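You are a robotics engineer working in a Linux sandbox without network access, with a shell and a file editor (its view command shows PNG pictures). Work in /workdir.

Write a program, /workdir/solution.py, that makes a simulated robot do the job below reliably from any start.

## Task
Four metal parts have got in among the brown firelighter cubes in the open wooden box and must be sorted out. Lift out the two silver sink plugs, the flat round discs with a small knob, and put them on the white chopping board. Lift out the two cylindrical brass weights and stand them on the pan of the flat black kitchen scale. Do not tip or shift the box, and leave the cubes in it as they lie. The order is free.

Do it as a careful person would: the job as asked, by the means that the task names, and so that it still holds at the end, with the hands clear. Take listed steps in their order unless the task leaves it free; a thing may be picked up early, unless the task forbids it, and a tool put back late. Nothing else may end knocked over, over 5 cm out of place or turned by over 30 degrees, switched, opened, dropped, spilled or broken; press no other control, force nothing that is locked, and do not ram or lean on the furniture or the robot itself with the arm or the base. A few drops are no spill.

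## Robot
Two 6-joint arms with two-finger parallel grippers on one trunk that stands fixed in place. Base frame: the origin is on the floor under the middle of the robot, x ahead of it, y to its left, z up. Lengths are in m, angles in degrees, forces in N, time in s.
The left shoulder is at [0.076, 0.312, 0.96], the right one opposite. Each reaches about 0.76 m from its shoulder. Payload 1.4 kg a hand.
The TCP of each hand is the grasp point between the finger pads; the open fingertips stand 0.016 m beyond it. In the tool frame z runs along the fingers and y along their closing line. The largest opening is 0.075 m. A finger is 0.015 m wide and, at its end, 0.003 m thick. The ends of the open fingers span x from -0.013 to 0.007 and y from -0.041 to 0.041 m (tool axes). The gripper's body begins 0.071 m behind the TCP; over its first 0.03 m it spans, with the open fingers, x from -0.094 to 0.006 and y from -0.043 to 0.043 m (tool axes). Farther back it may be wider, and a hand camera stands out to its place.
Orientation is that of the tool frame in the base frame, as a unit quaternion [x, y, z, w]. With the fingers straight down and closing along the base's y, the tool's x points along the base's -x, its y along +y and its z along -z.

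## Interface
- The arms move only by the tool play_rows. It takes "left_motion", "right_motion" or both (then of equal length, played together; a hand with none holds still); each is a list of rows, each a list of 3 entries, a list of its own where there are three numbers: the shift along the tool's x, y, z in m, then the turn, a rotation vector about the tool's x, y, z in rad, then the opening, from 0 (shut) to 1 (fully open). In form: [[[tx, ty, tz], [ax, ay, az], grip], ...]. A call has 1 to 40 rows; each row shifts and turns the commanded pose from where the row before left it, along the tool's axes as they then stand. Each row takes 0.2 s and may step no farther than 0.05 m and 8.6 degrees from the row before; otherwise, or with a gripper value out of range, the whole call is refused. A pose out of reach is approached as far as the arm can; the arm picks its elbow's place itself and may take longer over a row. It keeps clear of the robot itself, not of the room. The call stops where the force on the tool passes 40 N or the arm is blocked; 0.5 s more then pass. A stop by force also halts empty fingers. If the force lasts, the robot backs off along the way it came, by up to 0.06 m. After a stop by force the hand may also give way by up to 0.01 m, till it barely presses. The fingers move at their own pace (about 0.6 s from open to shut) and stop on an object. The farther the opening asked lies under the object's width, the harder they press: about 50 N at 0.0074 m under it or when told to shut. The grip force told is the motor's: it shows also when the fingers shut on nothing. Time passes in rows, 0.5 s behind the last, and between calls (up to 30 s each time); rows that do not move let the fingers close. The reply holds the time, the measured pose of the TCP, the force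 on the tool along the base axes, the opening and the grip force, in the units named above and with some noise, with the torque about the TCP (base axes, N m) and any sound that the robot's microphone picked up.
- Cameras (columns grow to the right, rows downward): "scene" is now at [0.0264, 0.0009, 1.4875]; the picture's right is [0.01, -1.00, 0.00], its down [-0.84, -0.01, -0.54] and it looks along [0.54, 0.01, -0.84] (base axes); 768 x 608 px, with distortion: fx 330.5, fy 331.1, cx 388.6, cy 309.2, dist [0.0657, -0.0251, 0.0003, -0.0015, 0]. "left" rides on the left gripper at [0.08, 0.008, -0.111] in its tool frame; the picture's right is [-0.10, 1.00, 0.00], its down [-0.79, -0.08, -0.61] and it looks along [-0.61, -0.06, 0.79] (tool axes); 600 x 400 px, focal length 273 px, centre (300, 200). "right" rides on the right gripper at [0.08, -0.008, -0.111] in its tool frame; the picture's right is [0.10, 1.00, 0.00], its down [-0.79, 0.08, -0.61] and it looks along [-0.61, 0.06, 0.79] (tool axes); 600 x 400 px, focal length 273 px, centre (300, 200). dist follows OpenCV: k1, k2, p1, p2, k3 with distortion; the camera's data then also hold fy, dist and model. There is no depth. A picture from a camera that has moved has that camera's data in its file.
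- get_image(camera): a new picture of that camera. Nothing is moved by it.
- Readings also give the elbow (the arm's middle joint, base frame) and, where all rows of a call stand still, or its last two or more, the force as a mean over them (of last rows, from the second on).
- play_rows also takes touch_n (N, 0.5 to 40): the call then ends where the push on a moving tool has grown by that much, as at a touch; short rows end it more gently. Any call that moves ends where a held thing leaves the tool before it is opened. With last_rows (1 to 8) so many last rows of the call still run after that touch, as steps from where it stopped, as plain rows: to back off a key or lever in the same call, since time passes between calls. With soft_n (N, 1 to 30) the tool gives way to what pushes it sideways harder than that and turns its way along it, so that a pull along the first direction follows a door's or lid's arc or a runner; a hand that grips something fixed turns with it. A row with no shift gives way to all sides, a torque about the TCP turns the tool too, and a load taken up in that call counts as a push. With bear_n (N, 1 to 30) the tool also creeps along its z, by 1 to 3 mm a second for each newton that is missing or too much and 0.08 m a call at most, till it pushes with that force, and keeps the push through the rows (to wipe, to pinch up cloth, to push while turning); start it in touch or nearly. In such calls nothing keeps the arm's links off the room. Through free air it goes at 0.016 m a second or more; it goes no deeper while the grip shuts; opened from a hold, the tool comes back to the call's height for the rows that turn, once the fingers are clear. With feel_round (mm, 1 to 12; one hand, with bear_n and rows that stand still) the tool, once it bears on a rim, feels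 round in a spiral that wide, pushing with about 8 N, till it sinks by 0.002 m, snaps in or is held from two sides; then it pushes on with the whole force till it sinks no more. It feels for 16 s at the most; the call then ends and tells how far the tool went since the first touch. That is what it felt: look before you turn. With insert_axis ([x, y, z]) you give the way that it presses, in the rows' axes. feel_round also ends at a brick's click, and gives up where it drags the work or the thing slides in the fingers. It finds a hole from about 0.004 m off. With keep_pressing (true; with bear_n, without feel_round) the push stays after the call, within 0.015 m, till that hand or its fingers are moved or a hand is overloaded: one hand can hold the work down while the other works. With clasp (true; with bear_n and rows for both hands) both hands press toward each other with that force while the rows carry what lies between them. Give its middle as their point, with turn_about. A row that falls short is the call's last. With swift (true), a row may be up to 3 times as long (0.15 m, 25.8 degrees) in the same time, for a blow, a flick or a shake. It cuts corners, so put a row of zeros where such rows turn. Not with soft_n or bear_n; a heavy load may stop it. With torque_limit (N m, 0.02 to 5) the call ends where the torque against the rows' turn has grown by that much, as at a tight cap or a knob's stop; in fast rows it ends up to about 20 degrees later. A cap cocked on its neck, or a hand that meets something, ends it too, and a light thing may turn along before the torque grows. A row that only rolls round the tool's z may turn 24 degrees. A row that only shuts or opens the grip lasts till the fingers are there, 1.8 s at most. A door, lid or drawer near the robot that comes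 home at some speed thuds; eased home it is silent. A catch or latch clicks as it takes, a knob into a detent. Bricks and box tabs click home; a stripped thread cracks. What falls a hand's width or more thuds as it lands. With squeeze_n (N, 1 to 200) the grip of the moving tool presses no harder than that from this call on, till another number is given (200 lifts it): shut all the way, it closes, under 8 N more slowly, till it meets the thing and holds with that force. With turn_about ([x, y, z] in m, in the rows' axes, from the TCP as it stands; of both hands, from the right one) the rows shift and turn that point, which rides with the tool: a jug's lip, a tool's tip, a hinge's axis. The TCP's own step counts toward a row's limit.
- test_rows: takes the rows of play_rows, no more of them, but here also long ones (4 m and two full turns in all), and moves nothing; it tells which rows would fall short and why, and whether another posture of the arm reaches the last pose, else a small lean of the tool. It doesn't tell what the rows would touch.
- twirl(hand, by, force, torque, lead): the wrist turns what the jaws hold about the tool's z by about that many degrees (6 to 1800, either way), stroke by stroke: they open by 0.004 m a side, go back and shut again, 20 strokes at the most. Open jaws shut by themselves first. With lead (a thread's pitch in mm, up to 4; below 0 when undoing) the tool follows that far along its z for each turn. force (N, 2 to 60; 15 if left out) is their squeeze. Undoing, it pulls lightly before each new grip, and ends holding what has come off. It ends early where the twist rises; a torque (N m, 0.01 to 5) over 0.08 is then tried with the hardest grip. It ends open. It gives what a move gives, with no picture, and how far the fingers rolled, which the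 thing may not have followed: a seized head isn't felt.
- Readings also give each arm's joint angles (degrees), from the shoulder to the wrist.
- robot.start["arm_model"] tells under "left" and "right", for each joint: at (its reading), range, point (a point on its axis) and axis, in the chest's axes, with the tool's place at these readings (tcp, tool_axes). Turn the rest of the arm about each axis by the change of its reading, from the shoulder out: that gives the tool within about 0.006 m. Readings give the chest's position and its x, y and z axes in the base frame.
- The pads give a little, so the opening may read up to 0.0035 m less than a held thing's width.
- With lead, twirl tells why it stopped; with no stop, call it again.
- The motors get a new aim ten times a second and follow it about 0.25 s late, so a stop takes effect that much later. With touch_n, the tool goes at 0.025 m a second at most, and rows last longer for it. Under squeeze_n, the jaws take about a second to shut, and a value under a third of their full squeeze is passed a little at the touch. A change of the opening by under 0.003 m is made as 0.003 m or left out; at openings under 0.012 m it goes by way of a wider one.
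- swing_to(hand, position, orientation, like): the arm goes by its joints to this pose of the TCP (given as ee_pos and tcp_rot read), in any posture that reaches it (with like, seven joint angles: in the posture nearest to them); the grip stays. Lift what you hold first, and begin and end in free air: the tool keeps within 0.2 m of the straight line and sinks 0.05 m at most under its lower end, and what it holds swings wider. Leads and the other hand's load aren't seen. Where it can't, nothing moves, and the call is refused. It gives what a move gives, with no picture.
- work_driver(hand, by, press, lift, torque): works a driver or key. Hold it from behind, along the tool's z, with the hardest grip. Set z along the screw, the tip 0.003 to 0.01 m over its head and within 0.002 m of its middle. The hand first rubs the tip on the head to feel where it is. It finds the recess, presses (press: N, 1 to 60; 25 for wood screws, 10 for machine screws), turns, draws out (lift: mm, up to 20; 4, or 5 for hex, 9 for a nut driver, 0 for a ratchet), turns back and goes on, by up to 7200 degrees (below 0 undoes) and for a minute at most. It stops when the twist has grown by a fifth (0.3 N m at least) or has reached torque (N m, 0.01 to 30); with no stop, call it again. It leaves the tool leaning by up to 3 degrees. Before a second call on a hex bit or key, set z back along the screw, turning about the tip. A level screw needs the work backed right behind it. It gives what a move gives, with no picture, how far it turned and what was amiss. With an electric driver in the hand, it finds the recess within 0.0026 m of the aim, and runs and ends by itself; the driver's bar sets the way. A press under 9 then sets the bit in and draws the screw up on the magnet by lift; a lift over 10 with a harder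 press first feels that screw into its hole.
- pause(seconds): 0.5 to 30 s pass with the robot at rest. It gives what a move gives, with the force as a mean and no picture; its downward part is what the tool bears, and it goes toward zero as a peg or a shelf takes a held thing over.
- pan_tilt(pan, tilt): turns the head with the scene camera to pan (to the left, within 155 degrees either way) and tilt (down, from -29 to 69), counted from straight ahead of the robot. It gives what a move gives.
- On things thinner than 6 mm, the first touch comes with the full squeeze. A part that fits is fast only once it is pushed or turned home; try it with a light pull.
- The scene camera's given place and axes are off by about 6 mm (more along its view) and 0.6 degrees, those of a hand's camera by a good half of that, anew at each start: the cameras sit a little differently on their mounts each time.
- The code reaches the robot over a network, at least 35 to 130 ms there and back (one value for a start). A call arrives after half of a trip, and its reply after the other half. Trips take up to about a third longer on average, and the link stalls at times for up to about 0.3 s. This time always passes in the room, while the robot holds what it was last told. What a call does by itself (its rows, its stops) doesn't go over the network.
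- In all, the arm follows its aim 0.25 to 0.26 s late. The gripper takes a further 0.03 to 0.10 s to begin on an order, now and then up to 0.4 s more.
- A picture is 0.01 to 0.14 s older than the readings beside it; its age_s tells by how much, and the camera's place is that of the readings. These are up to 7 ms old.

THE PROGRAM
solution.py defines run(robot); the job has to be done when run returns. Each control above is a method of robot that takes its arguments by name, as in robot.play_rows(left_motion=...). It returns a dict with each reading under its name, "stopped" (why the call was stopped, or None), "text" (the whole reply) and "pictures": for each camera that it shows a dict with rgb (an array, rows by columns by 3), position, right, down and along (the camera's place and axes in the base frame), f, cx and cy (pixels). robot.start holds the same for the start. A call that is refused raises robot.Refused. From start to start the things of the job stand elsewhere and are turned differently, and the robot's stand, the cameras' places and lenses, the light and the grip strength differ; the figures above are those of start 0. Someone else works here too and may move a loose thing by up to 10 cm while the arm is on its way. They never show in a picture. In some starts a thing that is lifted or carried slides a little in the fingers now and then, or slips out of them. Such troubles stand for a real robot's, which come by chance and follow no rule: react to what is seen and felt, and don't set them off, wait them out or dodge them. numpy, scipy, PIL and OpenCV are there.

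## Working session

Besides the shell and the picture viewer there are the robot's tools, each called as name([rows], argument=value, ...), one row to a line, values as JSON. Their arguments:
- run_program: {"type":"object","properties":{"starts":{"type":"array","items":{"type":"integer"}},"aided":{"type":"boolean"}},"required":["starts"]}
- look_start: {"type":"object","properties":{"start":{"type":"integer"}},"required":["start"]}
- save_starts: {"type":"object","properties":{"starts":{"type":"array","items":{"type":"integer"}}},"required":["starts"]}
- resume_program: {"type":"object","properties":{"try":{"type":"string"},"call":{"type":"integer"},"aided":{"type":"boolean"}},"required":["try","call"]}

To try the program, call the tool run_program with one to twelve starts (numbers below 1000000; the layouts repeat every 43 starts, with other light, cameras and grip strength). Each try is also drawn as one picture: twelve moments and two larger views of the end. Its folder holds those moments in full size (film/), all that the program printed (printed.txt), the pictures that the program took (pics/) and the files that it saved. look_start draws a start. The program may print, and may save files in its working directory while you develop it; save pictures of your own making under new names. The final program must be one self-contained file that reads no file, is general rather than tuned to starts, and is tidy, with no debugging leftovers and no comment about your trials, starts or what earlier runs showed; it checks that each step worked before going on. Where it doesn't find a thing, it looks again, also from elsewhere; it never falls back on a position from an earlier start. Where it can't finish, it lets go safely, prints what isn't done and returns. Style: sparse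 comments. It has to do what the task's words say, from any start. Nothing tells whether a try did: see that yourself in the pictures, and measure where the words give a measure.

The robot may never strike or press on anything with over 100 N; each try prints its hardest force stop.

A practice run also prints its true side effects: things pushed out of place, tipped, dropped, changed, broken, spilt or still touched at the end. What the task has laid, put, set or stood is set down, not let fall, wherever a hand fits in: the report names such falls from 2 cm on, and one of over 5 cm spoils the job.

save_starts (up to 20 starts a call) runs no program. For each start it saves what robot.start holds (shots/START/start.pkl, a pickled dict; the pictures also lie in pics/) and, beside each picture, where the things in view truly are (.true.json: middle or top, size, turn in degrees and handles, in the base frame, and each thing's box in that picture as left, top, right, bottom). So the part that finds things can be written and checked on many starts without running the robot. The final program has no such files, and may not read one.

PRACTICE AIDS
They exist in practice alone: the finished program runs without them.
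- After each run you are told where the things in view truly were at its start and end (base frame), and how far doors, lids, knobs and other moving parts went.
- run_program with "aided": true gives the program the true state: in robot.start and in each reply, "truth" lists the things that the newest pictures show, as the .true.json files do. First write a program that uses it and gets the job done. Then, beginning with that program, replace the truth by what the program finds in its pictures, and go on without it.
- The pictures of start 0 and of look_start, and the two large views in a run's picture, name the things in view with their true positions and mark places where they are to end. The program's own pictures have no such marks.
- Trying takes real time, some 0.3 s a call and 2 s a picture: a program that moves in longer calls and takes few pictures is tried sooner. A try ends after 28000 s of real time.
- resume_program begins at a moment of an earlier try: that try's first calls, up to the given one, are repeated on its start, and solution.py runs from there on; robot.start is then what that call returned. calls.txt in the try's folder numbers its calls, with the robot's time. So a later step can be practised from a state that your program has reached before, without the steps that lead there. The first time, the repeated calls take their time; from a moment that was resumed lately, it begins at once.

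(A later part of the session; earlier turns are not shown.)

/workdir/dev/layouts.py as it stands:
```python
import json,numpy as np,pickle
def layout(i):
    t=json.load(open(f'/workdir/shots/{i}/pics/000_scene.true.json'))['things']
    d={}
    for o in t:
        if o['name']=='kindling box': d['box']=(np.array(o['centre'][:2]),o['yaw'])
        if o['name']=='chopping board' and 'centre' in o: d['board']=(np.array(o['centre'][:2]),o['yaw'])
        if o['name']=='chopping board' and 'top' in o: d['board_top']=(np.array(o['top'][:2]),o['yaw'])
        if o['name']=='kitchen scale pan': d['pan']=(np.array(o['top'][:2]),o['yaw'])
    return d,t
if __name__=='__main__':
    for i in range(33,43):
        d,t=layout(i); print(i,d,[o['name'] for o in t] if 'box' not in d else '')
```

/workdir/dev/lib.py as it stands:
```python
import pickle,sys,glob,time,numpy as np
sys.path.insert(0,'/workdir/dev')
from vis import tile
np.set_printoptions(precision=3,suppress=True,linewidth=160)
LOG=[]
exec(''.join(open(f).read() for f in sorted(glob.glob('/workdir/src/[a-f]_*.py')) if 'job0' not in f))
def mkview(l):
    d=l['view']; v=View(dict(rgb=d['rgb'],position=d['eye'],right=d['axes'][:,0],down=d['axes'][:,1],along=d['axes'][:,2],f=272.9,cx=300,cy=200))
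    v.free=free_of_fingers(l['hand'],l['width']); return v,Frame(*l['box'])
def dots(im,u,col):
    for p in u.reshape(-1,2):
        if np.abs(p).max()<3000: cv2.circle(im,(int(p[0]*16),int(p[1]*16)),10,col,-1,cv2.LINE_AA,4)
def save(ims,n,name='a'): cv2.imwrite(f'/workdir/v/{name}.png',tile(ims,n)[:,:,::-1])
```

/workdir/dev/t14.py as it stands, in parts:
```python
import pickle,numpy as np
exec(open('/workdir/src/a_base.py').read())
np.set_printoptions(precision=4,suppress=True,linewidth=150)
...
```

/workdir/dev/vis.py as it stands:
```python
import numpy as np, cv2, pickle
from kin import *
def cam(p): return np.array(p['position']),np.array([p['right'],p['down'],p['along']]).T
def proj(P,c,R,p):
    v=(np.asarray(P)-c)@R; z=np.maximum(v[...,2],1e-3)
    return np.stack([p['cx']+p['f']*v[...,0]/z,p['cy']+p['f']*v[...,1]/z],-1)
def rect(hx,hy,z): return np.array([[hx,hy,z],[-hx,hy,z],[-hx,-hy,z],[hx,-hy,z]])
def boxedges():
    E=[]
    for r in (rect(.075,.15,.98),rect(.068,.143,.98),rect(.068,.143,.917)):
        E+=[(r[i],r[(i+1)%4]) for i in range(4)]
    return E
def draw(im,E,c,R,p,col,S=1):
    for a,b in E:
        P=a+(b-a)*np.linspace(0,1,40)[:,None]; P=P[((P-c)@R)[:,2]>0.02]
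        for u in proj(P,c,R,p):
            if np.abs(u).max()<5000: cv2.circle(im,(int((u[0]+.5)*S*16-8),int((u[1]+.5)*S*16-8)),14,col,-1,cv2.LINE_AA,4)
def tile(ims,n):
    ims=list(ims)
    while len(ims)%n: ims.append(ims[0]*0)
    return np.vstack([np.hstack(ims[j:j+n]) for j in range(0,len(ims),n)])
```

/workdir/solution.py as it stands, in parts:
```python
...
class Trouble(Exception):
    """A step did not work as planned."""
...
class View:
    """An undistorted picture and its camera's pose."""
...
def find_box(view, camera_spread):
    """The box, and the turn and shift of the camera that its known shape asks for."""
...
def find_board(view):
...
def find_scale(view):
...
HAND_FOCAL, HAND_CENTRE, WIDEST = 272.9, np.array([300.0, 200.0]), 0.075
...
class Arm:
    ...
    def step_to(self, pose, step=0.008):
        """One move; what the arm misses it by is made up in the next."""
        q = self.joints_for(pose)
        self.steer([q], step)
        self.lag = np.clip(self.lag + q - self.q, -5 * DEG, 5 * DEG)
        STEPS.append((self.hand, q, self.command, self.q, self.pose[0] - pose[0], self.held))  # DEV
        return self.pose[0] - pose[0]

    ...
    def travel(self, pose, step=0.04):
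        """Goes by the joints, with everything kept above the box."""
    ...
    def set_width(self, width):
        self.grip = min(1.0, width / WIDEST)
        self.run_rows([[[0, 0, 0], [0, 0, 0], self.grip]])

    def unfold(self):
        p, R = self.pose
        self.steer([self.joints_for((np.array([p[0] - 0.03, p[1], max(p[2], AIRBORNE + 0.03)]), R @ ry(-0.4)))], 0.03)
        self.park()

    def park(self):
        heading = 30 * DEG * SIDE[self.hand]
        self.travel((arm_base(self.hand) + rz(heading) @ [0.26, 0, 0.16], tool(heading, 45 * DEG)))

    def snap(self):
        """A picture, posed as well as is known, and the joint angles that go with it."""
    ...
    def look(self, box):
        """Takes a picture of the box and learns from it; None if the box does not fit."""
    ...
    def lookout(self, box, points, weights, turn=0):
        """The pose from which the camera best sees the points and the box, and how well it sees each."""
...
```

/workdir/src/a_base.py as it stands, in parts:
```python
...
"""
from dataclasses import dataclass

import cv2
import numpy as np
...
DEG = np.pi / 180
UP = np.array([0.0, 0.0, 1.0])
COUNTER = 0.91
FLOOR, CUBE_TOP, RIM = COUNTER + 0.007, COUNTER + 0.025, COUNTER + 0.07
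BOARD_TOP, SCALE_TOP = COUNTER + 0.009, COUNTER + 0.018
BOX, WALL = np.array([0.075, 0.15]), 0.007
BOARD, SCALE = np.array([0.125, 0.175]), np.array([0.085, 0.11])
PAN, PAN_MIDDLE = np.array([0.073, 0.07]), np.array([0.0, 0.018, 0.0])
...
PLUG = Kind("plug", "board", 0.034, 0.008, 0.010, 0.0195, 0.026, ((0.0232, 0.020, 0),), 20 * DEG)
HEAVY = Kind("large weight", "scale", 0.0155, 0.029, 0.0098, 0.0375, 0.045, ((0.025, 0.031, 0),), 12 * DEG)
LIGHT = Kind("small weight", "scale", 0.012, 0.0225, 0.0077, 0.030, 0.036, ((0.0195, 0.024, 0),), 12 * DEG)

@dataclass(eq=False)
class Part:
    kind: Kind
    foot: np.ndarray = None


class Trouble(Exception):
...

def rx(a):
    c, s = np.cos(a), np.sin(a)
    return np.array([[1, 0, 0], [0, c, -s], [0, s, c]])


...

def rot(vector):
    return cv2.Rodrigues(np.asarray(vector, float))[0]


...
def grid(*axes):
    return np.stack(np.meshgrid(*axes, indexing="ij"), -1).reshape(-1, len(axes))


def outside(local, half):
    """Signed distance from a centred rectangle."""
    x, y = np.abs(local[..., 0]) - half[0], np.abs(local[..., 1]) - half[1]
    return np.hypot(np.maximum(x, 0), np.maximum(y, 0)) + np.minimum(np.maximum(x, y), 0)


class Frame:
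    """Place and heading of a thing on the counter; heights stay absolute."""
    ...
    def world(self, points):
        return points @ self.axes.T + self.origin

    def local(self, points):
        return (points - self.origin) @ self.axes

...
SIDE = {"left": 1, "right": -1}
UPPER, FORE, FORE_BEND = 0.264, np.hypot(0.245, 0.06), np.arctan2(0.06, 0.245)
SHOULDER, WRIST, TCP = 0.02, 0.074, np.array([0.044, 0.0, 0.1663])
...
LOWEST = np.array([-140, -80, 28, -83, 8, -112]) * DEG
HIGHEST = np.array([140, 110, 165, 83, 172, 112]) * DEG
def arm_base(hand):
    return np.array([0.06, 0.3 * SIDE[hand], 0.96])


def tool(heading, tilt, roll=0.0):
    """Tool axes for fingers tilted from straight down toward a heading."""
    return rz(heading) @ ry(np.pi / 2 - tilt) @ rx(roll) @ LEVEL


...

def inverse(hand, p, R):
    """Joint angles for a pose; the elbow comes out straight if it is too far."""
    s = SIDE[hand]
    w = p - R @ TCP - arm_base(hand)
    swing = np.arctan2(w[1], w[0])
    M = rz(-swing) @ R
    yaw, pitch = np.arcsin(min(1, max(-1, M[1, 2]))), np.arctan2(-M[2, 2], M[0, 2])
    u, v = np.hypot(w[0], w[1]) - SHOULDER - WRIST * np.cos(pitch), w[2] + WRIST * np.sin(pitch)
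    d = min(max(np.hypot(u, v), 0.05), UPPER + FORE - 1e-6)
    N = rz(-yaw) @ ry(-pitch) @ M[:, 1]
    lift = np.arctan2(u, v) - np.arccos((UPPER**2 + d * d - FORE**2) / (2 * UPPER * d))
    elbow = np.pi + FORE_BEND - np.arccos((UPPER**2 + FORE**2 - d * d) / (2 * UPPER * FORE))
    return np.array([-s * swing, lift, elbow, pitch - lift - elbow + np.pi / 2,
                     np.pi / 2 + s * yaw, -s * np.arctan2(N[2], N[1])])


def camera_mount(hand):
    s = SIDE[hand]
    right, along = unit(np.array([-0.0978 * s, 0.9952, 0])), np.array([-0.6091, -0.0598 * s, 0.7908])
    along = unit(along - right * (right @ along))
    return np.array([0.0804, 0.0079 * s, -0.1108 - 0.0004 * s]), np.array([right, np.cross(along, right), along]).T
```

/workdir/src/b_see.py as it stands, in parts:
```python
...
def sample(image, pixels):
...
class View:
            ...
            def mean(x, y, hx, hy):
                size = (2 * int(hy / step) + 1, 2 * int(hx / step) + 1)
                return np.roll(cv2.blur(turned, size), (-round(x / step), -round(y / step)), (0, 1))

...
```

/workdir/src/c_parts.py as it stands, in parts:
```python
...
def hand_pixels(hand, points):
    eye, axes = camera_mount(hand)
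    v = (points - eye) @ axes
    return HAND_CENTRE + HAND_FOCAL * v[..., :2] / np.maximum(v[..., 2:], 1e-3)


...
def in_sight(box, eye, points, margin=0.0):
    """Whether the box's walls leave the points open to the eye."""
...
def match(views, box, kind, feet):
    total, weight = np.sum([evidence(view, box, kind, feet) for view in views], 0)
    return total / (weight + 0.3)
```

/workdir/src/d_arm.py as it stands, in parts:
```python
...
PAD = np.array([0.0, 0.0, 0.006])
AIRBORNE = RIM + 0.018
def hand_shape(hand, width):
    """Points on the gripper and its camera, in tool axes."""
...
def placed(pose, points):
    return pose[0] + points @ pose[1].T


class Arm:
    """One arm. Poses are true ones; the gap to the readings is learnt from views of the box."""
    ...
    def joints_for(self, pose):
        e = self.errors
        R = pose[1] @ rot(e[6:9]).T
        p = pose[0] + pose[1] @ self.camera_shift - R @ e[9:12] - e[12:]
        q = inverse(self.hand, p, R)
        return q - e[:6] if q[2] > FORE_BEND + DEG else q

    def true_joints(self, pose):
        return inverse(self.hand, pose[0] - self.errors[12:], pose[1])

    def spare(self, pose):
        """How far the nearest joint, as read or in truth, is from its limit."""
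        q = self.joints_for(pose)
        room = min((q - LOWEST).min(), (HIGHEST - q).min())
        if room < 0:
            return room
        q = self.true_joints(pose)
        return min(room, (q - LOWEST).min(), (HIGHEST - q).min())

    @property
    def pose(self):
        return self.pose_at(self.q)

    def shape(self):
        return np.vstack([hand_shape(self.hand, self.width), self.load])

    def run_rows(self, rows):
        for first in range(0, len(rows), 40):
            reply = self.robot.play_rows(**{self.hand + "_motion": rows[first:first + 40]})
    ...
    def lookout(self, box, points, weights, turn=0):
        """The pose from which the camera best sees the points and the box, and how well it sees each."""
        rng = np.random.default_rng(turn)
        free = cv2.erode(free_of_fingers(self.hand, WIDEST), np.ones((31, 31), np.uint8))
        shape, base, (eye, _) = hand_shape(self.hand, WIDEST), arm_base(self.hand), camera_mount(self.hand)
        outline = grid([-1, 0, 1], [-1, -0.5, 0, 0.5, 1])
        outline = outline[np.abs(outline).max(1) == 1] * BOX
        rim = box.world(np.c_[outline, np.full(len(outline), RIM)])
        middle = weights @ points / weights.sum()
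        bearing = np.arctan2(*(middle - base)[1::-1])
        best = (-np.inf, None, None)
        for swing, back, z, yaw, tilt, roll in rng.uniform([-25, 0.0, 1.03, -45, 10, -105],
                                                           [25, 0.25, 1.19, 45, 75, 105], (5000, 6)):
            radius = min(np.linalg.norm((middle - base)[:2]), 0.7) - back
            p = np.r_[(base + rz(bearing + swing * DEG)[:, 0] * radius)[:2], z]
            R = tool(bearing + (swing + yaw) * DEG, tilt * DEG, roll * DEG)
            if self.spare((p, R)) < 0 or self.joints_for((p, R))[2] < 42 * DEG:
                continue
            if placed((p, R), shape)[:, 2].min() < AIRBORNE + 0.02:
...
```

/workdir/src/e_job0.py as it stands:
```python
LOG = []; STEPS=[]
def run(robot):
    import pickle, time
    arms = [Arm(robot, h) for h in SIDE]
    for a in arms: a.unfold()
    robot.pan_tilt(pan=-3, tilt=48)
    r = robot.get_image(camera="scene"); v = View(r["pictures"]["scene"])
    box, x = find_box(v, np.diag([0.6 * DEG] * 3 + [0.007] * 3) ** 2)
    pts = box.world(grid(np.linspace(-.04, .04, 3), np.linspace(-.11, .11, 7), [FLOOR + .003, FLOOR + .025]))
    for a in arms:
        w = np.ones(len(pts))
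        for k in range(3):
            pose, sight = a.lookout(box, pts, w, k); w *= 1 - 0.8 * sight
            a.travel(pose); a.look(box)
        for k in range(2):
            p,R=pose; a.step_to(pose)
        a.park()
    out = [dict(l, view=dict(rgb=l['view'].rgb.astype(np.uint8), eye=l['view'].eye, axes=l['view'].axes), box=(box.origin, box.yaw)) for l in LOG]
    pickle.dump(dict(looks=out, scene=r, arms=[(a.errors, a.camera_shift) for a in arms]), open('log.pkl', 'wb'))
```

```bash
cd /workdir/src; python - <<'E'
s=open('a_base.py').read()
a=s.index('def rx(a):'); b=s.index('def rot(vector)')
s=s[:a]+'''def about(axis, angle):
    i, j = (axis + 1) % 3, (axis + 2) % 3
    R = np.zeros(np.shape(angle) + (3, 3))
    R[..., axis, axis] = 1
    R[..., i, i] = R[..., j, j] = np.cos(angle)
    R[..., j, i], R[..., i, j] = np.sin(angle), -np.sin(angle)
    return R


rx, ry, rz = (partial(about, axis) for axis in range(3))


'''+s[b:]
s=s.replace("from dataclasses import dataclass\n","from dataclasses import dataclass\nfrom functools import partial\n")
a=s.index('def inverse('); b=s.index('def camera_mount')
s=s[:a]+'''def inverse(hand, p, R):
    """Joint angles for poses; the elbow comes out straight for those too far."""
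    s = SIDE[hand]
    w = p - R @ TCP - arm_base(hand)
    swing = np.arctan2(w[..., 1], w[..., 0])
    M = rz(-swing) @ R
    yaw, pitch = np.arcsin(M[..., 1, 2].clip(-1, 1)), np.arctan2(-M[..., 2, 2], M[..., 0, 2])
    N = rz(-yaw) @ ry(-pitch) @ M
    u = np.hypot(w[..., 0], w[..., 1]) - SHOULDER - WRIST * np.cos(pitch)
    v = w[..., 2] + WRIST * np.sin(pitch)
    d = np.hypot(u, v).clip(0.05, UPPER + FORE - 1e-6)
    lift = np.arctan2(u, v) - np.arccos((UPPER**2 + d * d - FORE**2) / (2 * UPPER * d))
    elbow = np.pi + FORE_BEND - np.arccos((UPPER**2 + FORE**2 - d * d) / (2 * UPPER * FORE))
    return np.stack([-s * swing, lift, elbow, pitch - lift - elbow + np.pi / 2,
                     np.pi / 2 + s * yaw, -s * np.arctan2(N[..., 2, 1], N[..., 1, 1])], -1)


'''+s[b:]
open('a_base.py','w').write(s)

s=open('d_arm.py').read()
s=s.replace("        return q - e[:6] if q[2] > FORE_BEND + DEG else q\n","        return inverse(self.hand, p, R) - e[:6]\n").replace("        q = inverse(self.hand, p, R)\n        return inverse","        return inverse")
a=s.index('        q = self.joints_for(pose)\n        room'); b=s.index('    @property\n    def pose')
s=s[:a]+'''        q = np.stack([self.joints_for(pose), self.true_joints(pose)])
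        return np.minimum(q - LOWEST, HIGHEST - q).min((0, -1))

'''+s[b:]
s=s.replace("    return pose[0] + points @ pose[1].T","    return pose[0][..., None, :] + points @ np.swapaxes(pose[1], -1, -2)")
a=s.index('        best = (-np.inf, None, None)')
s=s[:a]+'''        swing, back, z, yaw, tilt, roll = rng.uniform([-25, 0.0, 1.03, -45, 10, -105],
                                                      [25, 0.28, 1.19, 45, 75, 105], (20000, 6)).T
        radius = min(np.linalg.norm((middle - base)[:2]), 0.7) - back
        p = base + rz(bearing + swing * DEG)[:, :, 0] * radius[:, None] + (z - base[2])[:, None] * UP
        R = tool(bearing + (swing + yaw) * DEG, tilt * DEG, roll * DEG)
        fine = (self.spare((p, R)) > 0) & (self.joints_for((p, R))[:, 2] > 45 * DEG)
        fine[fine] = placed((p[fine], R[fine]), shape[::3])[..., 2].min(1) > AIRBORNE + 0.025
        p, R, roll = p[fine], R[fine], roll[fine]
        shown = sample(free, hand_pixels(self.hand, (np.vstack([points, rim]) - p[:, None]) @ R))
        eyes = (p + R @ eye)[:, None]
        near = np.minimum(1, 0.19 / np.linalg.norm(eyes - points, axis=2))
        sight = shown[:, :len(points)] * in_sight(box, eyes, points) * near
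        framed = np.minimum(shown[:, len(points):].mean(1), 0.85)
        k = np.argmax(sight @ weights / weights.sum() + 0.8 * framed - np.abs(roll) / 500)
        return (p[k], R[k]), sight[k]


'''
s=s.replace("(eye, _) = hand_shape","(eye, _) = hand_shape")
open('d_arm.py','w').write(s)
E
cat > e_plan.py <<'E'
# ---------------------------------------------------------------- planning

TILTS = np.arange(14, 70, 2) * DEG
RISES = np.array([0, 3, 7, 13, 21, 31, 43, 55, 67, 79, 91, 103, 115, 127, 139]) / 1000
JAW_ROOM = 0.013


@dataclass
class Way:
    """Poses from a part's standing place up into free air."""
    arm: Arm
    grip: tuple
    foot: np.ndarray
    tilt: float
    poses: list
    cost: float
    gap: float


def part_shape(kind):
    """The middle of a part's foot, then points round its body."""
    turns = np.arange(12) * 30 * DEG
    rings = [np.c_[kind.radius * np.cos(turns), kind.radius * np.sin(turns), np.full(12, z)]
             for z in (0.0, kind.shoulder)]
    return np.vstack([np.zeros(3)] + rings)


def in_hand(kind, grip, tilt):
    return (part_shape(kind) - grip[0] * UP) @ tool(0 * tilt, tilt) + PAD


def above(side, top):
    """Distance from a prism, given the distances from its side and its top."""
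    return np.hypot(np.maximum(side, 0), np.maximum(top, 0)) + np.minimum(np.maximum(side, top), 0)


class Scene:
    def __init__(self):
        self.box = self.board = self.scale = None
        self.parts = [Part(kind) for kind in (PLUG, PLUG, HEAVY, LIGHT)]

    def ground(self, point):
        for frame, half, top in ((self.box, BOX, FLOOR), (self.scale, SCALE, SCALE_TOP), (self.board, BOARD, BOARD_TOP)):
            if outside(frame.local(point), half) < 0:
                return top
        return COUNTER

    def clearance(self, points, low, moving):
        """Least gap to the surroundings; points marked low may come near what the part stands on."""
        z, from_box = points[..., 2], outside(self.box.local(points), BOX - WALL / 2)
        gap = above(np.abs(from_box) - WALL / 2, z - RIM)
        for part in self.parts:
            if part is not moving and part.foot is not None:
                r = np.hypot(points[..., 0] - part.foot[0], points[..., 1] - part.foot[1])
                for radius, top in ((part.kind.radius, part.kind.shoulder), (part.kind.knob, part.kind.height)):
                    gap = np.minimum(gap, above(r - radius, z - part.foot[2] - top))
        points, z = points[..., ~low, :], z[..., ~low]
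        grounds = [z - COUNTER, above(from_box[..., ~low], z - CUBE_TOP),
                   above(outside(self.scale.local(points), SCALE), z - SCALE_TOP - 0.002),
                   above(outside(self.board.local(points), BOARD), z - BOARD_TOP)]
        return np.minimum(gap.min(-1), np.min(grounds, (0, -1)))

    def goal_spots(self, kind):
        """Places to set a part down, with costs that favour the middle but leave room for a second."""
        if kind.goal == "scale":
            xy = grid(*[[-0.044, -0.03, -0.015, 0, 0.015, 0.03, 0.044]] * 2)
            xy = xy[np.abs(xy).max(1) > 0.025]
            cost = (np.abs(xy) > 0.04).sum(1) * 0.6
            return self.scale.world(np.c_[xy, np.full(len(xy), SCALE_TOP)] + PAN_MIDDLE), cost
        xy = grid([-0.078, -0.055, 0, 0.055, 0.078], [-0.128, -0.105, -0.055, 0, 0.055, 0.105, 0.128])
        cost = (np.abs(xy) > BOARD - 0.06).sum(1) * 1.2
        return self.board.world(np.c_[xy, np.full(len(xy), BOARD_TOP)]), cost

    def at_goal(self, part):
        if part.foot is None:
            return False
        if part.kind.goal == "scale":
            return outside(self.scale.local(part.foot) - PAN_MIDDLE, PAN) < -part.kind.radius
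        return outside(self.board.local(part.foot), BOARD) < -part.kind.radius

    def ways(self, arm, part, grip, spots, costs, gripped_at=None):
        """For each tilt, the cheapest way between free air and the part standing on one of the spots."""
        k, swerve, tilt = grid(np.arange(len(spots)), np.arange(-48, 49, 8) * DEG, TILTS).T
        k = k.astype(int)
        offset = spots[k] - arm_base(arm.hand)
        heading = np.arctan2(offset[:, 1], offset[:, 0]) + swerve
        load = in_hand(part.kind, grip, tilt if gripped_at is None else np.full(len(k), gripped_at))
        hanging = (load - PAD) @ np.swapaxes(tool(heading, tilt), 1, 2)
        pad = spots[k] - np.c_[hanging[:, 0, :2], hanging[..., 2].min(1)]
        hand = hand_shape(arm.hand, grip[1] + JAW_ROOM)
        low = np.r_[(hand[:, 2] > -0.022), np.ones(load.shape[1], bool)]

        def pose_of(pad, heading, tilt):
            R = tool(heading, tilt)
            return pad - R @ PAD, R

        def points_of(pose, rows):
            return np.concatenate([placed(pose, hand), placed(pose, load[rows])], 1)

        def price(gap):
            return np.where(gap > 0.0015, (np.maximum(0.011 - gap, 0) / 0.003) ** 2, np.inf)

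        spare = arm.spare(pose_of(pad, heading, tilt))
        cost = (costs[k] + 0.5 * (swerve / (40 * DEG)) ** 2 + 0.5 * (tilt / (60 * DEG)) ** 2
                + np.maximum(1 - spare / (12 * DEG), 0) ** 2)
        rows = np.flatnonzero(spare > 0)
        first = cost[rows] + np.concatenate([[]] + [
            price(self.clearance(points_of(pose_of(pad[r], heading[r], tilt[r]), r), low, part))
            for r in np.array_split(rows, len(rows) // 1000 + 1)])
        rows = rows[np.argsort(first)[:np.isfinite(first).sum()]]
        rows = np.concatenate([rows[tilt[rows] == t][:10] for t in TILTS])
        slope, rows = np.tile([0, 0.3, 0.7], len(rows)), np.repeat(rows, 3)

        tilts, gap, steps = tilt[rows], np.full(len(rows), np.inf), []
        rising, length = np.ones(len(rows), bool), np.zeros(len(rows), int)
        for rise in RISES:
            at = pad[rows] + rise * (UP - slope[:, None] * rz(heading[rows])[:, :, 0])
            while True:
                pose = pose_of(at, heading[rows], tilts)
                short = rising & (arm.spare(pose) < 0)
                if not np.any(short & (tilts < 80 * DEG)):
                    break
                tilts = tilts + short * DEG
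            points = points_of(pose, rows)
            gap[rising] = np.minimum(gap[rising], self.clearance(points[rising], low, part))
            gap[short] = 0
            length += rising
            rising &= ~short & (points[..., 2].min(1) < AIRBORNE)
            steps.append(pose)
        total = cost[rows] + price(gap * ~rising) + 0.3 * slope + 0.5 * ((tilts - tilt[rows]) / (20 * DEG)) ** 2
        best = {}
        for i in np.argsort(-total):
            if np.isfinite(total[i]):
                poses = [(p[i], R[i]) for p, R in steps[:length[i]]]
                best[tilt[rows[i]]] = Way(arm, grip, spots[k[rows[i]]], tilt[rows[i]], poses, total[i], gap[i])
        return list(best.values())


def lean_cost(kind, pick, put):
    lean = abs(put.tilt - pick.tilt) / kind.slack
    return 2.5 * lean**2 if lean < 1.3 else np.inf


def best_pair(kind, picks, puts):
    pairs = [(pick.cost + put.cost + pick.grip[2] + lean_cost(kind, pick, put), pick, put)
             for pick in picks for put in puts if pick.grip == put.grip]
    return min(pairs, key=lambda pair: pair[0], default=(np.inf, None, None))


E
cd ../dev; cat > t20.py <<'E'
from lib import *
from layouts import layout
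class Fake:
    start={h+k:v for h in SIDE for k,v in (('_tcp_rot',[0,1,0,0]),('_ee_pos',[.3,.3*SIDE[h],1.03]),('_width',.075))}
def scene(i):
    d,t=layout(i); a=d['pan'][1]*DEG; o=d['pan'][0]-rz(a)[:2,:2]@[-.19,.018]; s=Scene()
    s.box=Frame(o,a); s.scale=Frame(s.box.world(np.array([-.19,0,0])),a); s.board=Frame(d['board_top'][0],(d['board_top'][1]-3)*DEG)
    for p,xy in zip(s.parts,((.02,-.098),(-.02,.098),(0,.03),(0,-.03))): p.foot=s.box.world(np.r_[xy,FLOOR])
    return s
arms=[Arm(Fake,h) for h in SIDE]
if __name__=='__main__':
  for i in map(int,sys.argv[1:]):
    s=scene(i); t0=time.time(); line=f'{i:2d}'
    for p,n in zip(s.parts,('p1','p2','H','L')):
        line+=f' |{n}'
        for a in arms:
            g=p.kind.grips[0]
            picks=s.ways(a,p,g,p.foot[None],np.zeros(1)); puts=s.ways(a,p,g,*s.goal_spots(p.kind))
            c,pi,pu=best_pair(p.kind,picks,puts)
            if np.isfinite(c): line+=f' {a.hand[0]}{c:.1f}({pi.tilt/DEG:.0f}/{pu.tilt/DEG:.0f} {pi.gap*1000:.0f}/{pu.gap*1000:.0f})'
            else: line+=f' {a.hand[0]}-{"P" if picks else ""}{"U" if puts else ""}'
    print(line,round(time.time()-t0,1),flush=True)
E
python t20.py $(seq 0 42)
```

```text
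 0 |p1 l3.0(34/50 8/21) r-U |p2 l0.9(48/50 11/21) r1.6(46/46 10/34) |H l0.5(40/40 13/28) r-P |L l0.5(40/40 14/25) r- 4.3
 1 |p1 l0.8(28/32 11/25) r-U |p2 l0.4(34/34 11/22) r0.4(18/18 11/50) |H l0.2(26/26 18/37) r1.5(46/48 12/11) |L l0.2(26/26 18/32) r2.1(40/46 10/11) 7.1
 2 |p1 l2.9(30/48 10/23) r-U |p2 l0.9(46/50 11/25) r8.5(52/50 3/30) |H l0.5(40/40 12/29) r- |L l0.5(40/40 12/27) r- 3.5
 3 |p1 l17.0(34/60 8/2) r-U |p2 l13.2(48/60 10/2) r1.9(46/46 10/39) |H l0.5(40/40 14/27) r-P |L l0.5(40/40 11/26) r- 3.2
 4 |p1 l-P r-U |p2 l-P r1.3(42/42 11/41) |H l0.6(40/42 11/26) r12.2(48/62 9/4) |L l0.6(40/42 12/22) r-P 3.2
 5 |p1 l5.5(30/52 10/19) r-U |p2 l1.5(50/56 11/11) r1.4(46/46 11/39) |H l0.6(42/42 10/23) r-P |L l0.5(40/40 13/25) r- 3.9
 6 |p1 l4.5(32/50 10/17) r-U |p2 l1.5(48/56 11/14) r1.2(44/44 10/38) |H l1.7(48/52 10/11) r-P |L l2.1(44/50 11/10) r- 3.4
 7 |p1 l-P r4.0(36/40 7/42) |p2 l-P r0.8(40/40 11/42) |H l2.0(46/52 10/11) r1.1(46/48 13/14) |L l2.3(46/50 10/11) r1.7(44/48 10/10) 4.0
 8 |p1 l9.7(36/58 6/8) r-U |p2 l5.0(50/58 10/8) r1.4(46/46 11/39) |H l0.6(40/42 13/24) r-P |L l0.5(40/40 13/25) r- 4.1
 9 |p1 l-P r1.6(34/34 9/44) |p2 l- r0.5(32/32 11/45) |H l-P r2.0(48/52 10/11) |L l-P r3.4(44/50 10/9) 2.9
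10 |p1 l1.8(32/44 9/12) r-U |p2 l0.7(44/44 11/12) r2.0(46/46 10/31) |H l0.5(40/40 14/27) r-P |L l0.5(40/40 11/26) r- 4.8
11 |p1 l-P r1.4(30/30 9/46) |p2 l-P r0.5(24/24 11/48) |H l1.6(48/52 10/11) r0.8(44/44 12/23) |L l1.8(44/50 11/11) r1.0(42/44 12/18) 4.5
12 |p1 l-U r-U |p2 l-U r-U |H l- r- |L l- r- 2.2
13 |p1 l1.9(30/44 11/40) r-U |p2 l0.7(44/46 12/39) r5.5(50/48 6/26) |H l0.5(40/40 11/27) r-P |L l0.5(40/40 12/27) r- 5.3
14 |p1 l-P r8.0(44/44 3/40) |p2 l-P r0.9(26/28 10/46) |H l0.4(34/34 13/26) r1.2(46/48 11/13) |L l0.4(34/34 12/24) r1.5(42/46 10/13) 6.0
15 |p1 l6.0(32/56 9/14) r-U |p2 l2.7(48/56 10/14) r1.3(42/42 11/41) |H l0.6(40/42 12/26) r12.3(48/62 9/4) |L l0.6(40/42 12/22) r-P 4.5
16 |p1 l1.3(32/40 9/37) r-U |p2 l0.6(38/40 10/37) r0.5(18/18 11/50) |H l0.3(28/28 17/35) r2.0(48/52 10/17) |L l0.3(28/28 18/31) r3.2(42/46 9/10) 6.4
17 |p1 l-P r-U |p2 l-P r1.5(46/48 11/35) |H l0.6(40/42 12/25) r-P |L l0.6(40/42 12/22) r-P 2.9
18 |p1 l-P r-U |p2 l-P r0.7(34/34 11/44) |H l-P r-P |L l-P r-P 2.5
19 |p1 l-U r-U |p2 l-U r-U |H l- r- |L l- r- 2.1
20 |p1 l5.0(32/52 10/20) r-U |p2 l2.0(46/56 11/14) r2.9(48/46 8/39) |H l0.5(40/40 11/27) r-P |L l0.5(40/40 11/26) r- 3.0
21 |p1 l2.7(32/48 9/26) r-U |p2 l1.0(46/48 11/26) r1.3(40/40 11/42) |H l0.5(40/40 11/28) r7.2(46/58 11/7) |L l0.5(40/40 12/23) r13.2(46/58 6/4) 3.7
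22 |p1 l-U r-U |p2 l5.7(48/58 10/8) r-U |H l-P r-U |L l-P r-U 1.9
23 |p1 l3.8(30/46 10/15) r-U |p2 l0.9(50/52 11/16) r-U |H l1.1(46/50 12/14) r- |L l1.0(44/48 12/16) r- 2.5
24 |p1 l2.6(34/46 8/31) r-U |p2 l0.8(46/48 12/31) r1.5(46/46 11/39) |H l0.5(42/42 11/24) r-P |L l0.5(40/40 14/25) r- 3.5
25 |p1 l-U r-U |p2 l0.8(46/46 12/39) r0.6(32/32 10/45) |H l-P r7.3(42/48 5/21) |L l-P r-U 2.9
26 |p1 l-P r-U |p2 l-P r0.7(34/34 11/44) |H l7.1(48/54 10/5) r-P |L l10.6(44/52 11/3) r-P 2.0
27 |p1 l5.5(34/54 8/16) r-U |p2 l2.6(50/56 10/14) r1.0(28/32 10/45) |H l0.2(26/26 18/37) r1.5(44/46 10/10) |L l0.2(24/24 18/34) r1.9(42/46 11/10) 4.8
28 |p1 l1.5(32/42 10/15) r-U |p2 l0.6(44/44 12/15) r6.2(58/56 6/13) |H l1.1(46/50 12/16) r- |L l1.2(44/48 11/16) r- 3.1
29 |p1 l1.3(32/40 9/36) r-U |p2 l0.5(40/40 12/36) r-U |H l0.7(44/44 13/17) r- |L l0.6(42/44 12/24) r- 3.4
30 |p1 l4.4(30/50 11/13) r-U |p2 l1.3(48/56 11/14) r1.4(44/44 11/37) |H l0.6(40/42 12/25) r-P |L l0.6(40/42 12/23) r-P 3.4
31 |p1 l1.4(30/40 11/12) r-U |p2 l0.6(40/42 11/12) r1.4(44/44 11/40) |H l0.6(40/42 12/25) r-P |L l0.6(40/42 12/22) r-P 3.8
32 |p1 l4.9(34/56 8/13) r3.5(38/38 6/43) |p2 l1.9(46/56 11/13) r0.3(16/16 11/50) |H l0.3(32/32 14/27) r1.0(42/44 11/15) |L l0.3(30/30 16/25) r1.3(40/42 12/21) 5.2
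33 |p1 l7.1(34/56 8/11) r-U |p2 l4.1(46/56 11/11) r1.2(34/34 10/44) |H l0.7(42/44 12/23) r10.2(48/62 9/5) |L l0.6(40/42 11/21) r-P 3.3
34 |p1 l-U r-U |p2 l3.8(50/54 7/20) r-U |H l-P r- |L l- r- 2.1
35 |p1 l9.9(34/58 7/8) r-U |p2 l5.2(50/58 10/8) r0.8(32/32 11/45) |H l0.9(44/46 12/19) r4.4(48/56 10/11) |L l0.9(44/46 12/16) r7.0(44/56 10/7) 3.4
36 |p1 l-P r-U |p2 l-P r1.2(34/36 10/43) |H l0.3(28/28 17/35) r1.8(44/48 11/12) |L l0.3(28/28 18/30) r2.7(40/46 11/10) 4.1
37 |p1 l8.4(34/58 9/8) r-U |p2 l4.8(50/58 11/8) r0.9(26/28 11/46) |H l0.3(28/28 17/35) r1.6(44/48 11/12) |L l0.2(28/28 18/31) r2.6(40/46 11/14) 4.4
38 |p1 l8.3(32/56 9/8) r-U |p2 l3.9(50/58 10/8) r0.8(28/28 11/46) |H l0.6(38/40 11/25) r2.7(46/48 12/13) |L l0.6(38/40 11/21) r3.9(44/52 9/12) 3.8
39 |p1 l-P r-U |p2 l-P r-U |H l0.5(40/40 12/27) r- |L l0.5(38/38 16/29) r- 2.7
40 |p1 l4.2(32/54 10/17) r8.0(44/44 3/39) |p2 l1.5(48/54 10/17) r0.4(16/16 11/50) |H l0.4(34/34 13/26) r1.2(46/48 11/13) |L l0.4(34/34 12/24) r1.5(42/46 10/13) 4.7
41 |p1 l-P r-U |p2 l-P r1.6(46/46 10/39) |H l0.5(40/40 13/28) r-P |L l0.5(40/40 14/25) r- 2.5
42 |p1 l-P r1.9(34/34 9/44) |p2 l- r0.6(34/34 11/44) |H l-P r2.3(48/52 9/11) |L l-P r4.0(44/50 10/9) 1.9
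```

```bash
cd /workdir/src; python - <<'E'
s=open('a_base.py').read()
s=s.replace("((0.025, 0.031, 0),)","((0.025, 0.031, 0), (0.044, 0.0196, 3))").replace("((0.0195, 0.024, 0),)","((0.0195, 0.024, 0), (0.037, 0.0154, 3))")
s=s.replace("class Part:\n    kind: Kind\n    foot: np.ndarray = None\n","class Part:\n    kind: Kind\n    foot: np.ndarray = None\n    failures: int = 0\n")
open('a_base.py','w').write(s)
s=open('e_plan.py').read()
s=s.replace('''    def ways(self, arm, part, grip, spots, costs, gripped_at=None):
        """For each tilt, the cheapest way between free air and the part standing on one of the spots."""
''','''    def resting_spots(self, part):
        """Free places near the box where one arm can leave a part for the other."""
        corners = grid([-1, 1], [-1, 1], [0])
        things = ((self.box, BOX), (self.board, BOARD), (self.scale, SCALE))
        hull = cv2.convexHull(np.vstack([f.world(corners * np.r_[half, 0])[:, :2] for f, half in things]).astype(np.float32))
        margin, spots = part.kind.radius + 0.015, []
        for spot in self.box.world(grid(np.arange(-0.24, 0.25, 0.03), np.arange(-0.33, 0.34, 0.03), [0])):
            from_box, from_board, from_scale = (outside(f.local(spot), half) for f, half in things)
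            on_pan = outside(self.scale.local(spot) - PAN_MIDDLE, PAN) < -part.kind.radius
            on_counter = cv2.pointPolygonTest(hull, tuple(spot[:2]), True) > margin - 0.015
            if margin < from_box < 0.16 and (on_pan or from_board < -margin
                                             or on_counter and min(from_board, from_scale) > margin):
                spots.append(np.r_[spot[:2], self.ground(spot)])
        return np.array(spots + [foot for foot, kind in self.vacated if kind.radius >= part.kind.radius]).reshape(-1, 3)

    def ways(self, arm, part, grip, spots, costs=0.0, gripped_at=None, per_spot=False):
        """For each tilt, the cheapest way between free air and the part standing on one of the spots."""
''')
s=s.replace("cost = (costs[k] + 0.5","cost = (np.broadcast_to(costs, len(spots))[k] + 0.5")
s=s.replace('''        rows = np.concatenate([rows[tilt[rows] == t][:10] for t in TILTS])
''','''        if not len(rows):
            return []
        group = tilt + 2 * k * per_spot
        rows = np.concatenate([rows[group[rows] == g][:2 if per_spot else 10] for g in np.unique(group[rows])])
''').replace("best[tilt[rows[i]]]","best[group[rows[i]]]")
s=s.replace("        self.parts = [Part(kind) for kind in (PLUG, PLUG, HEAVY, LIGHT)]\n","        self.parts = [Part(kind) for kind in (PLUG, PLUG, HEAVY, LIGHT)]\n        self.vacated = []\n")
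a=s.index('def lean_cost')
s=s[:a].rstrip()+'''

    def plan(self, arms, part):
        """The cheapest way to move a part toward its goal: cost, pick, and the spots to take it to."""
        kind, goal, best = part.kind, self.goal_spots(part.kind), (np.inf, None, None)
        picks, puts = {arm: [] for arm in arms}, {arm: [] for arm in arms}
        for grip in kind.grips:
            if grip[2] < best[0]:
                for arm in arms:
                    picks[arm] += self.ways(arm, part, grip, part.foot[None])
                    puts[arm] += self.ways(arm, part, grip, *goal)
                    cost, pick = best_pair(kind, picks[arm], puts[arm])
                    best = min(best, (cost, pick, None), key=first)
        spots = self.resting_spots(part)
        for giver, taker in (arms, arms[::-1]):
            if best[0] > RELAY_COST + 2 and picks[giver] and puts[taker] and len(spots):
                leaves, takes = ([way for grip in kind.grips for way in self.ways(arm, part, grip, spots, per_spot=True)]
                                 for arm in (giver, taker))
                for spot in spots:
                    there, back = ([way for way in ways if np.array_equal(way.foot, spot)] for ways in (leaves, takes))
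                    cost, pick = best_pair(kind, picks[giver], there)
                    cost += RELAY_COST + best_pair(kind, back, puts[taker])[0] + 5 * max(0, outside(self.box.local(spot), BOX))
                    best = min(best, (cost, pick, spot), key=first)
        return best


def first(items):
    return items[0]


def lean_cost(kind, gripped_at, put):
    lean = abs(put.tilt - gripped_at) / kind.slack
    return 2.5 * lean**2 if lean < 1.35 else np.inf


def best_pair(kind, picks, puts):
    pairs = [(pick.cost + put.cost + pick.grip[2] + lean_cost(kind, pick.tilt, put), pick)
             for pick in picks for put in puts if pick.grip == put.grip]
    return min(pairs, key=first, default=(np.inf, None))


'''
s=s.replace("first = cost[rows] +","rough = cost[rows] +").replace("np.argsort(first)[:np.isfinite(first).sum()]","np.argsort(rough)[:np.isfinite(rough).sum()]").replace("JAW_ROOM = 0.013\n","JAW_ROOM = 0.013\nRELAY_COST = 3.0\n")
open('e_plan.py','w').write(s)
E
cd ../dev; cat > t21.py <<'E'
from t20 import *
for i in map(int,sys.argv[1:]):
    s=scene(i); t0=time.time(); line=f'{i:2d}'
    for k,n in zip((1,0,2,3),('p2','p1','H','L')):
        p=s.parts[k]; line+=f' |{n}'
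        for leg in range(2):
            c,pi,spot=s.plan(arms,p)
            if pi is None: line+=' ---'; break
            spots=s.goal_spots(p.kind) if spot is None else (spot[None],0)
            pu=min(s.ways(pi.arm,p,pi.grip,*spots,pi.tilt),key=lambda w:w.cost+lean_cost(p.kind,pi.tilt,w))
            line+=f' {pi.arm.hand[0]}{"K" if pi.grip[2] else ""}{c:.1f}({pi.tilt/DEG:.0f}/{pu.tilt/DEG:.0f} {pi.gap*1000:.0f}/{pu.gap*1000:.0f})'
            if p.foot[2]==FLOOR: s.vacated.append((p.foot,p.kind))
            p.foot=pu.foot
            if spot is None: break
            line+=str((s.box.local(spot)[:2]*100).round().astype(int))
    print(line,round(time.time()-t0,1),flush=True)
E
export OMP_NUM_THREADS=1; (python t21.py 3 4 8 17 18 22 25 26 > /tmp/o1 &  python t21.py 33 34 35 36 39 41 42 12 14 0 > /tmp/o2; wait); cat /tmp/o1 /tmp/o2
```

```text
 3 |p2 r1.9(46/46 10/39) |p1 l4.3(26/28 12/10)[ 0 21] r0.4(34/34 26/37) |H l0.5(40/40 14/27) |L l0.6(42/42 12/14) 7.1
 4 |p2 r1.3(42/42 11/41) |p1 l4.7(26/28 11/11)[-2 10] r1.4(46/46 12/37) |H l0.6(40/42 11/27) |L l0.8(44/46 11/12) 6.0
 8 |p2 r1.4(46/46 11/39) |p1 l4.5(28/32 11/10)[ 0 21] r0.3(30/30 26/42) |H l0.6(40/42 13/23) |L l1.3(42/42 10/10) 6.9
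17 |p2 r1.5(46/48 11/36) |p1 l4.9(26/26 11/11)[-2 10] r1.6(48/50 10/31) |H l0.6(40/42 12/25) |L l0.7(44/44 12/13) 5.5
18 |p2 r0.7(34/34 11/44) |p1 l7.1(34/44 8/11)[-2 10] r1.1(46/48 10/24) |H lK5.1(56/58 10/13) |L rK6.4(54/56 11/12) 10.6
22 |p2 l4.4(38/38 10/19)[-3 21] r0.2(24/24 27/48) |p1 --- |H l6.3(38/38 11/18)[ 0 21] r2.5(54/60 12/13) |L l13.3(44/44 9/17)[-3 21] rK8.1(58/66 12/9) 23.3
25 |p2 r0.6(32/32 10/45) |p1 --- |H rK4.5(48/54 11/29) |L l5.8(42/42 11/16)[-3 21] r1.8(54/56 11/10) 12.1
26 |p2 r0.7(34/34 11/44) |p1 l6.4(34/42 9/10)[-2 10] r1.3(50/52 12/17) |H lK4.7(56/58 10/13) |L rK6.3(54/56 10/12) 7.7
33 |p2 r1.2(34/34 10/44) |p1 l4.6(22/24 10/11)[-2 10] r1.2(34/34 10/42) |H l0.7(42/44 12/19) |L l1.5(42/44 12/10) 6.7
34 |p2 l3.8(50/54 7/22) |p1 --- |H lK13.7(52/52 13/24)[ 0 21] rK6.6(60/68 14/10) |L --- 8.3
35 |p2 r0.8(32/32 11/45) |p1 l4.4(30/32 11/11)[-2 10] r0.8(32/32 11/42) |H l0.9(44/46 12/20) |L l1.4(46/50 10/11) 6.6
36 |p2 r1.2(34/36 10/45) |p1 l4.3(22/24 10/11)[-3 21] r0.5(40/40 26/38) |H l0.3(28/28 17/35) |L l0.3(30/30 18/12) 9.2
39 |p2 l3.9(22/22 11/12)[ 0 21] r0.4(32/32 26/45) |p1 l4.2(22/22 11/12)[ 0 21] r0.6(44/44 26/38) |H l0.5(40/40 12/27) |L l0.5(40/40 13/16) 9.4
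41 |p2 r1.6(46/46 10/39) |p1 l4.6(28/30 11/11)[ 0 21] r0.7(46/46 26/38) |H l0.5(40/40 13/28) |L l0.6(42/44 11/14) 5.7
42 |p2 r0.6(34/34 11/44) |p1 r3.2(34/34 9/11) |H r2.1(48/52 9/11) |L rK4.8(54/56 10/11) 3.6
12 |p2 --- |p1 --- |H --- |L --- 2.1
14 |p2 r0.9(26/28 10/48) |p1 l4.5(22/22 11/11)[-2 10] r1.1(34/34 12/43) |H l0.4(34/34 13/26) |L l0.6(38/38 11/14) 8.9
 0 |p2 l0.9(48/50 11/21) |p1 l4.8(18/20 11/11)[-2 10] r1.6(46/46 10/39) |H l0.5(40/40 13/28) |L l0.6(42/44 11/14) 7.0
```

```bash
cd /workdir/src; rm e_job0.py; cat > f_job.py <<'E'
# ---------------------------------------------------------------- the job

HEAD_SPREAD = np.diag([0.6 * DEG] * 3 + [0.007] * 3) ** 2
HEAD_AIMS = ((-3, 48), (-20, 45), (15, 45), (0, 35), (0, 62))
FOUND = 0.18


class Job:
    def __init__(self, robot):
        self.robot, self.scene = robot, Scene()
        self.arms = [Arm(robot, hand) for hand in SIDE]
        self.head_error = None

    def head_view(self):
        view = View(self.robot.get_image(camera="scene")["pictures"]["scene"])
        if self.head_error is None:
            error = find_box(view, HEAD_SPREAD)[1]
            if error is None:
                return view
            self.head_error = error.reshape(2, 3) @ view.axes
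        turn, shift = self.head_error @ view.axes.T
        view.axes, view.eye = rot(turn) @ view.axes, view.eye + shift
        LOG.append(dict(hand="scene", view=view, box=self.scene.box, parts=[(p.kind.name, p.foot) for p in self.scene.parts]))  # DEV
        return view

    def find_things(self):
        scene = self.scene
        for pan, tilt in HEAD_AIMS:
            self.robot.pan_tilt(pan=pan, tilt=tilt)
            view = self.head_view()
            found = find_box(view, HEAD_SPREAD * 1e-4)[0], find_board(view), find_scale(view)
            if all(found):
                scene.box, scene.board, scene.scale = found
                return
        raise Trouble("the box, the board and the scale were not all found")

    def floor_points(self, step):
        xs, ys = (np.arange(-round(h / step), round(h / step) + 1) * step for h in BOX - WALL - 0.012)
        return self.scene.box.world(grid(xs, ys, [FLOOR]))

    def survey(self, arm, points, count, turn=0):
        views, weights = [], np.ones(len(points))
        arm.set_width(WIDEST)
        for k in range(count + 2):
            pose, sight = arm.lookout(self.scene.box, points, weights, turn + k)
            arm.travel(pose)
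            view = arm.look(self.scene.box)
            if view:
                views.append(view)
                weights *= 1 - 0.8 * sight
            if len(views) == count:
                break
        return views

    def refine(self, views, kind, foot, reach):
        for step in (0.002, 0.0005):
            g = np.arange(-reach, reach + 1e-6, step)
            feet = foot + grid(g, g, [0])
            value = match(views, self.scene.box, kind, feet)
            foot, reach = feet[value.argmax()], 0.002
        return foot, value.max()

    def find_parts(self):
        scene, views = self.scene, []
        points = self.floor_points(0.04)
        for arm in self.arms:
            views += self.survey(arm, np.vstack([points, points + 0.025 * UP]), 3)
            arm.park()
        feet = self.floor_points(0.002)
        for part in scene.parts:
            value = match(views, scene.box, part.kind, feet)
            for other in scene.parts:
                if other.foot is not None:
                    value[np.linalg.norm(feet - other.foot, axis=1) < part.kind.radius + other.kind.radius - 0.004] = 0
            part.foot, value = self.refine(views, part.kind, feet[value.argmax()], 0.002)
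            print("found", part.kind.name, (scene.box.local(part.foot)[:2] * 1000).round(1), round(value, 2))  # DEV

    def pick(self, part, planned):
        scene, arm, kind = self.scene, planned.arm, part.kind
        views = self.survey(arm, part.foot + part_shape(kind) + 0.005 * UP, 1, 10 + 3 * part.failures)
        foot, value = self.refine(views, kind, part.foot, 0.012)
        print("inspect", kind.name, ((foot - part.foot) * 1000).round(1), round(value, 2))  # DEV
        part.foot = foot
        way = min(scene.ways(arm, part, planned.grip, foot[None]), key=lambda w: w.cost + abs(w.tilt - planned.tilt) / (4 * DEG))
        print("pick", arm.hand, round(way.tilt / DEG), round(way.gap * 1000, 1), len(way.poses))  # DEV
        arm.set_width(way.grip[1] + JAW_ROOM)
        arm.travel(way.poses[-1])
        arm.step_to(way.poses[-1])
        arm.step_to(way.poses[-1])
        arm.look(scene.box)
        for pose in way.poses[::-1]:
            miss = arm.step_to(pose)
            if arm.push > 0.025:
                raise Trouble("the hand is blocked")
        for _ in range(4):
            if np.abs(miss).max() < 0.0012:
                break
            miss = arm.step_to(way.poses[0])
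        arm.set_width(0)
        print("grip", (miss * 1000).round(1), arm.width, ((arm.pose[0] - way.poses[0][0]) * 1000).round(1))  # DEV
        if abs(arm.width - way.grip[1] + 0.001) > 0.003:
            raise Trouble("the part is not in the fingers")
        arm.held, arm.load = arm.width, in_hand(kind, way.grip, way.tilt)
        for pose in way.poses[1:] + way.poses[-1:]:
            arm.step_to(pose)
        if foot[2] == FLOOR:
            scene.vacated.append((foot, kind))
        LOG.append(dict(hand=arm.hand, view=arm.snap()[0], box=scene.box, width=arm.width, share=0, held=kind.name))  # DEV
        return way

    def put(self, part, picked, spot):
        scene, arm, kind = self.scene, picked.arm, part.kind
        spots = scene.goal_spots(kind) if spot is None else (spot[None], 0.0)
        way = min(scene.ways(arm, part, picked.grip, *spots, picked.tilt), key=lambda w: w.cost + lean_cost(kind, picked.tilt, w))
        print("put", arm.hand, round(way.tilt / DEG), round(way.gap * 1000, 1), len(way.poses), way.foot.round(3))  # DEV
        arm.travel(way.poses[-1], 0.03)
        arm.step_to(way.poses[-1])
        LOG.append(dict(hand=arm.hand, view=arm.snap()[0], box=scene.box, width=arm.width, share=0, held=kind.name))  # DEV
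        self.head_view()  # DEV
        bottom, axes = way.poses[0]
        for pose in way.poses[::-1] + [(bottom - k * 0.003 * UP, axes) for k in range(1, 8)]:
            miss = arm.step_to(pose)
            if miss[2] > 0.0045 and pose[0][2] < bottom[2] + 0.015:
                break
        print("touch", ((arm.pose[0] - bottom) * 1000).round(1), round(arm.push * 1000, 1))  # DEV
        arm.held, arm.load = None, np.zeros((0, 3))
        arm.set_width(way.grip[1] + JAW_ROOM)
        part.foot = way.foot
        for pose in way.poses[1:]:
            arm.step_to(pose)

    def sort(self):
        for arm in self.arms:
            arm.unfold()
        self.find_things()
        self.find_parts()
        for _ in range(10):
            waiting = [part for part in self.scene.parts if not self.scene.at_goal(part)]
            plans = [(*self.scene.plan(self.arms, part), part) for part in waiting]
            cost, way, spot, part = min(plans, key=first, default=(np.inf, None, None, None))
            if way is None:
                break
            self.put(part, self.pick(part, way), spot)
            way.arm.park()
            self.head_view()


def run(robot):
    Job(robot).sort()
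E
cat > z_dev.py <<'E'


LOG, STEPS = [], []
_run = run


def run(robot):
    import pickle, traceback
    try:
        _run(robot)
    except Exception:
        print(traceback.format_exc()[-700:])
    out = [dict(l, view=dict(rgb=l['view'].rgb.astype(np.uint8), eye=l['view'].eye, axes=l['view'].axes, f=l['view'].f, centre=l['view'].centre), box=l['box'] and (l['box'].origin, l['box'].yaw)) for l in LOG]
    pickle.dump(dict(looks=out, steps=STEPS), open('log.pkl', 'wb'))
E
cat > mk.sh <<'E'
#!/bin/bash
cd /workdir/src
if [ "$1" = final ]; then cat [a-f]_*.py | grep -v '# DEV$' > ../solution.py
else cat [a-f]_*.py z_dev.py | grep -v 'print("mount"\|print("box"\|print("board"\|print("scale"' > ../solution.py; fi
cd ..; python -c "import solution"
E
chmod +x mk.sh; ./mk.sh
```

```text
(no output)
```

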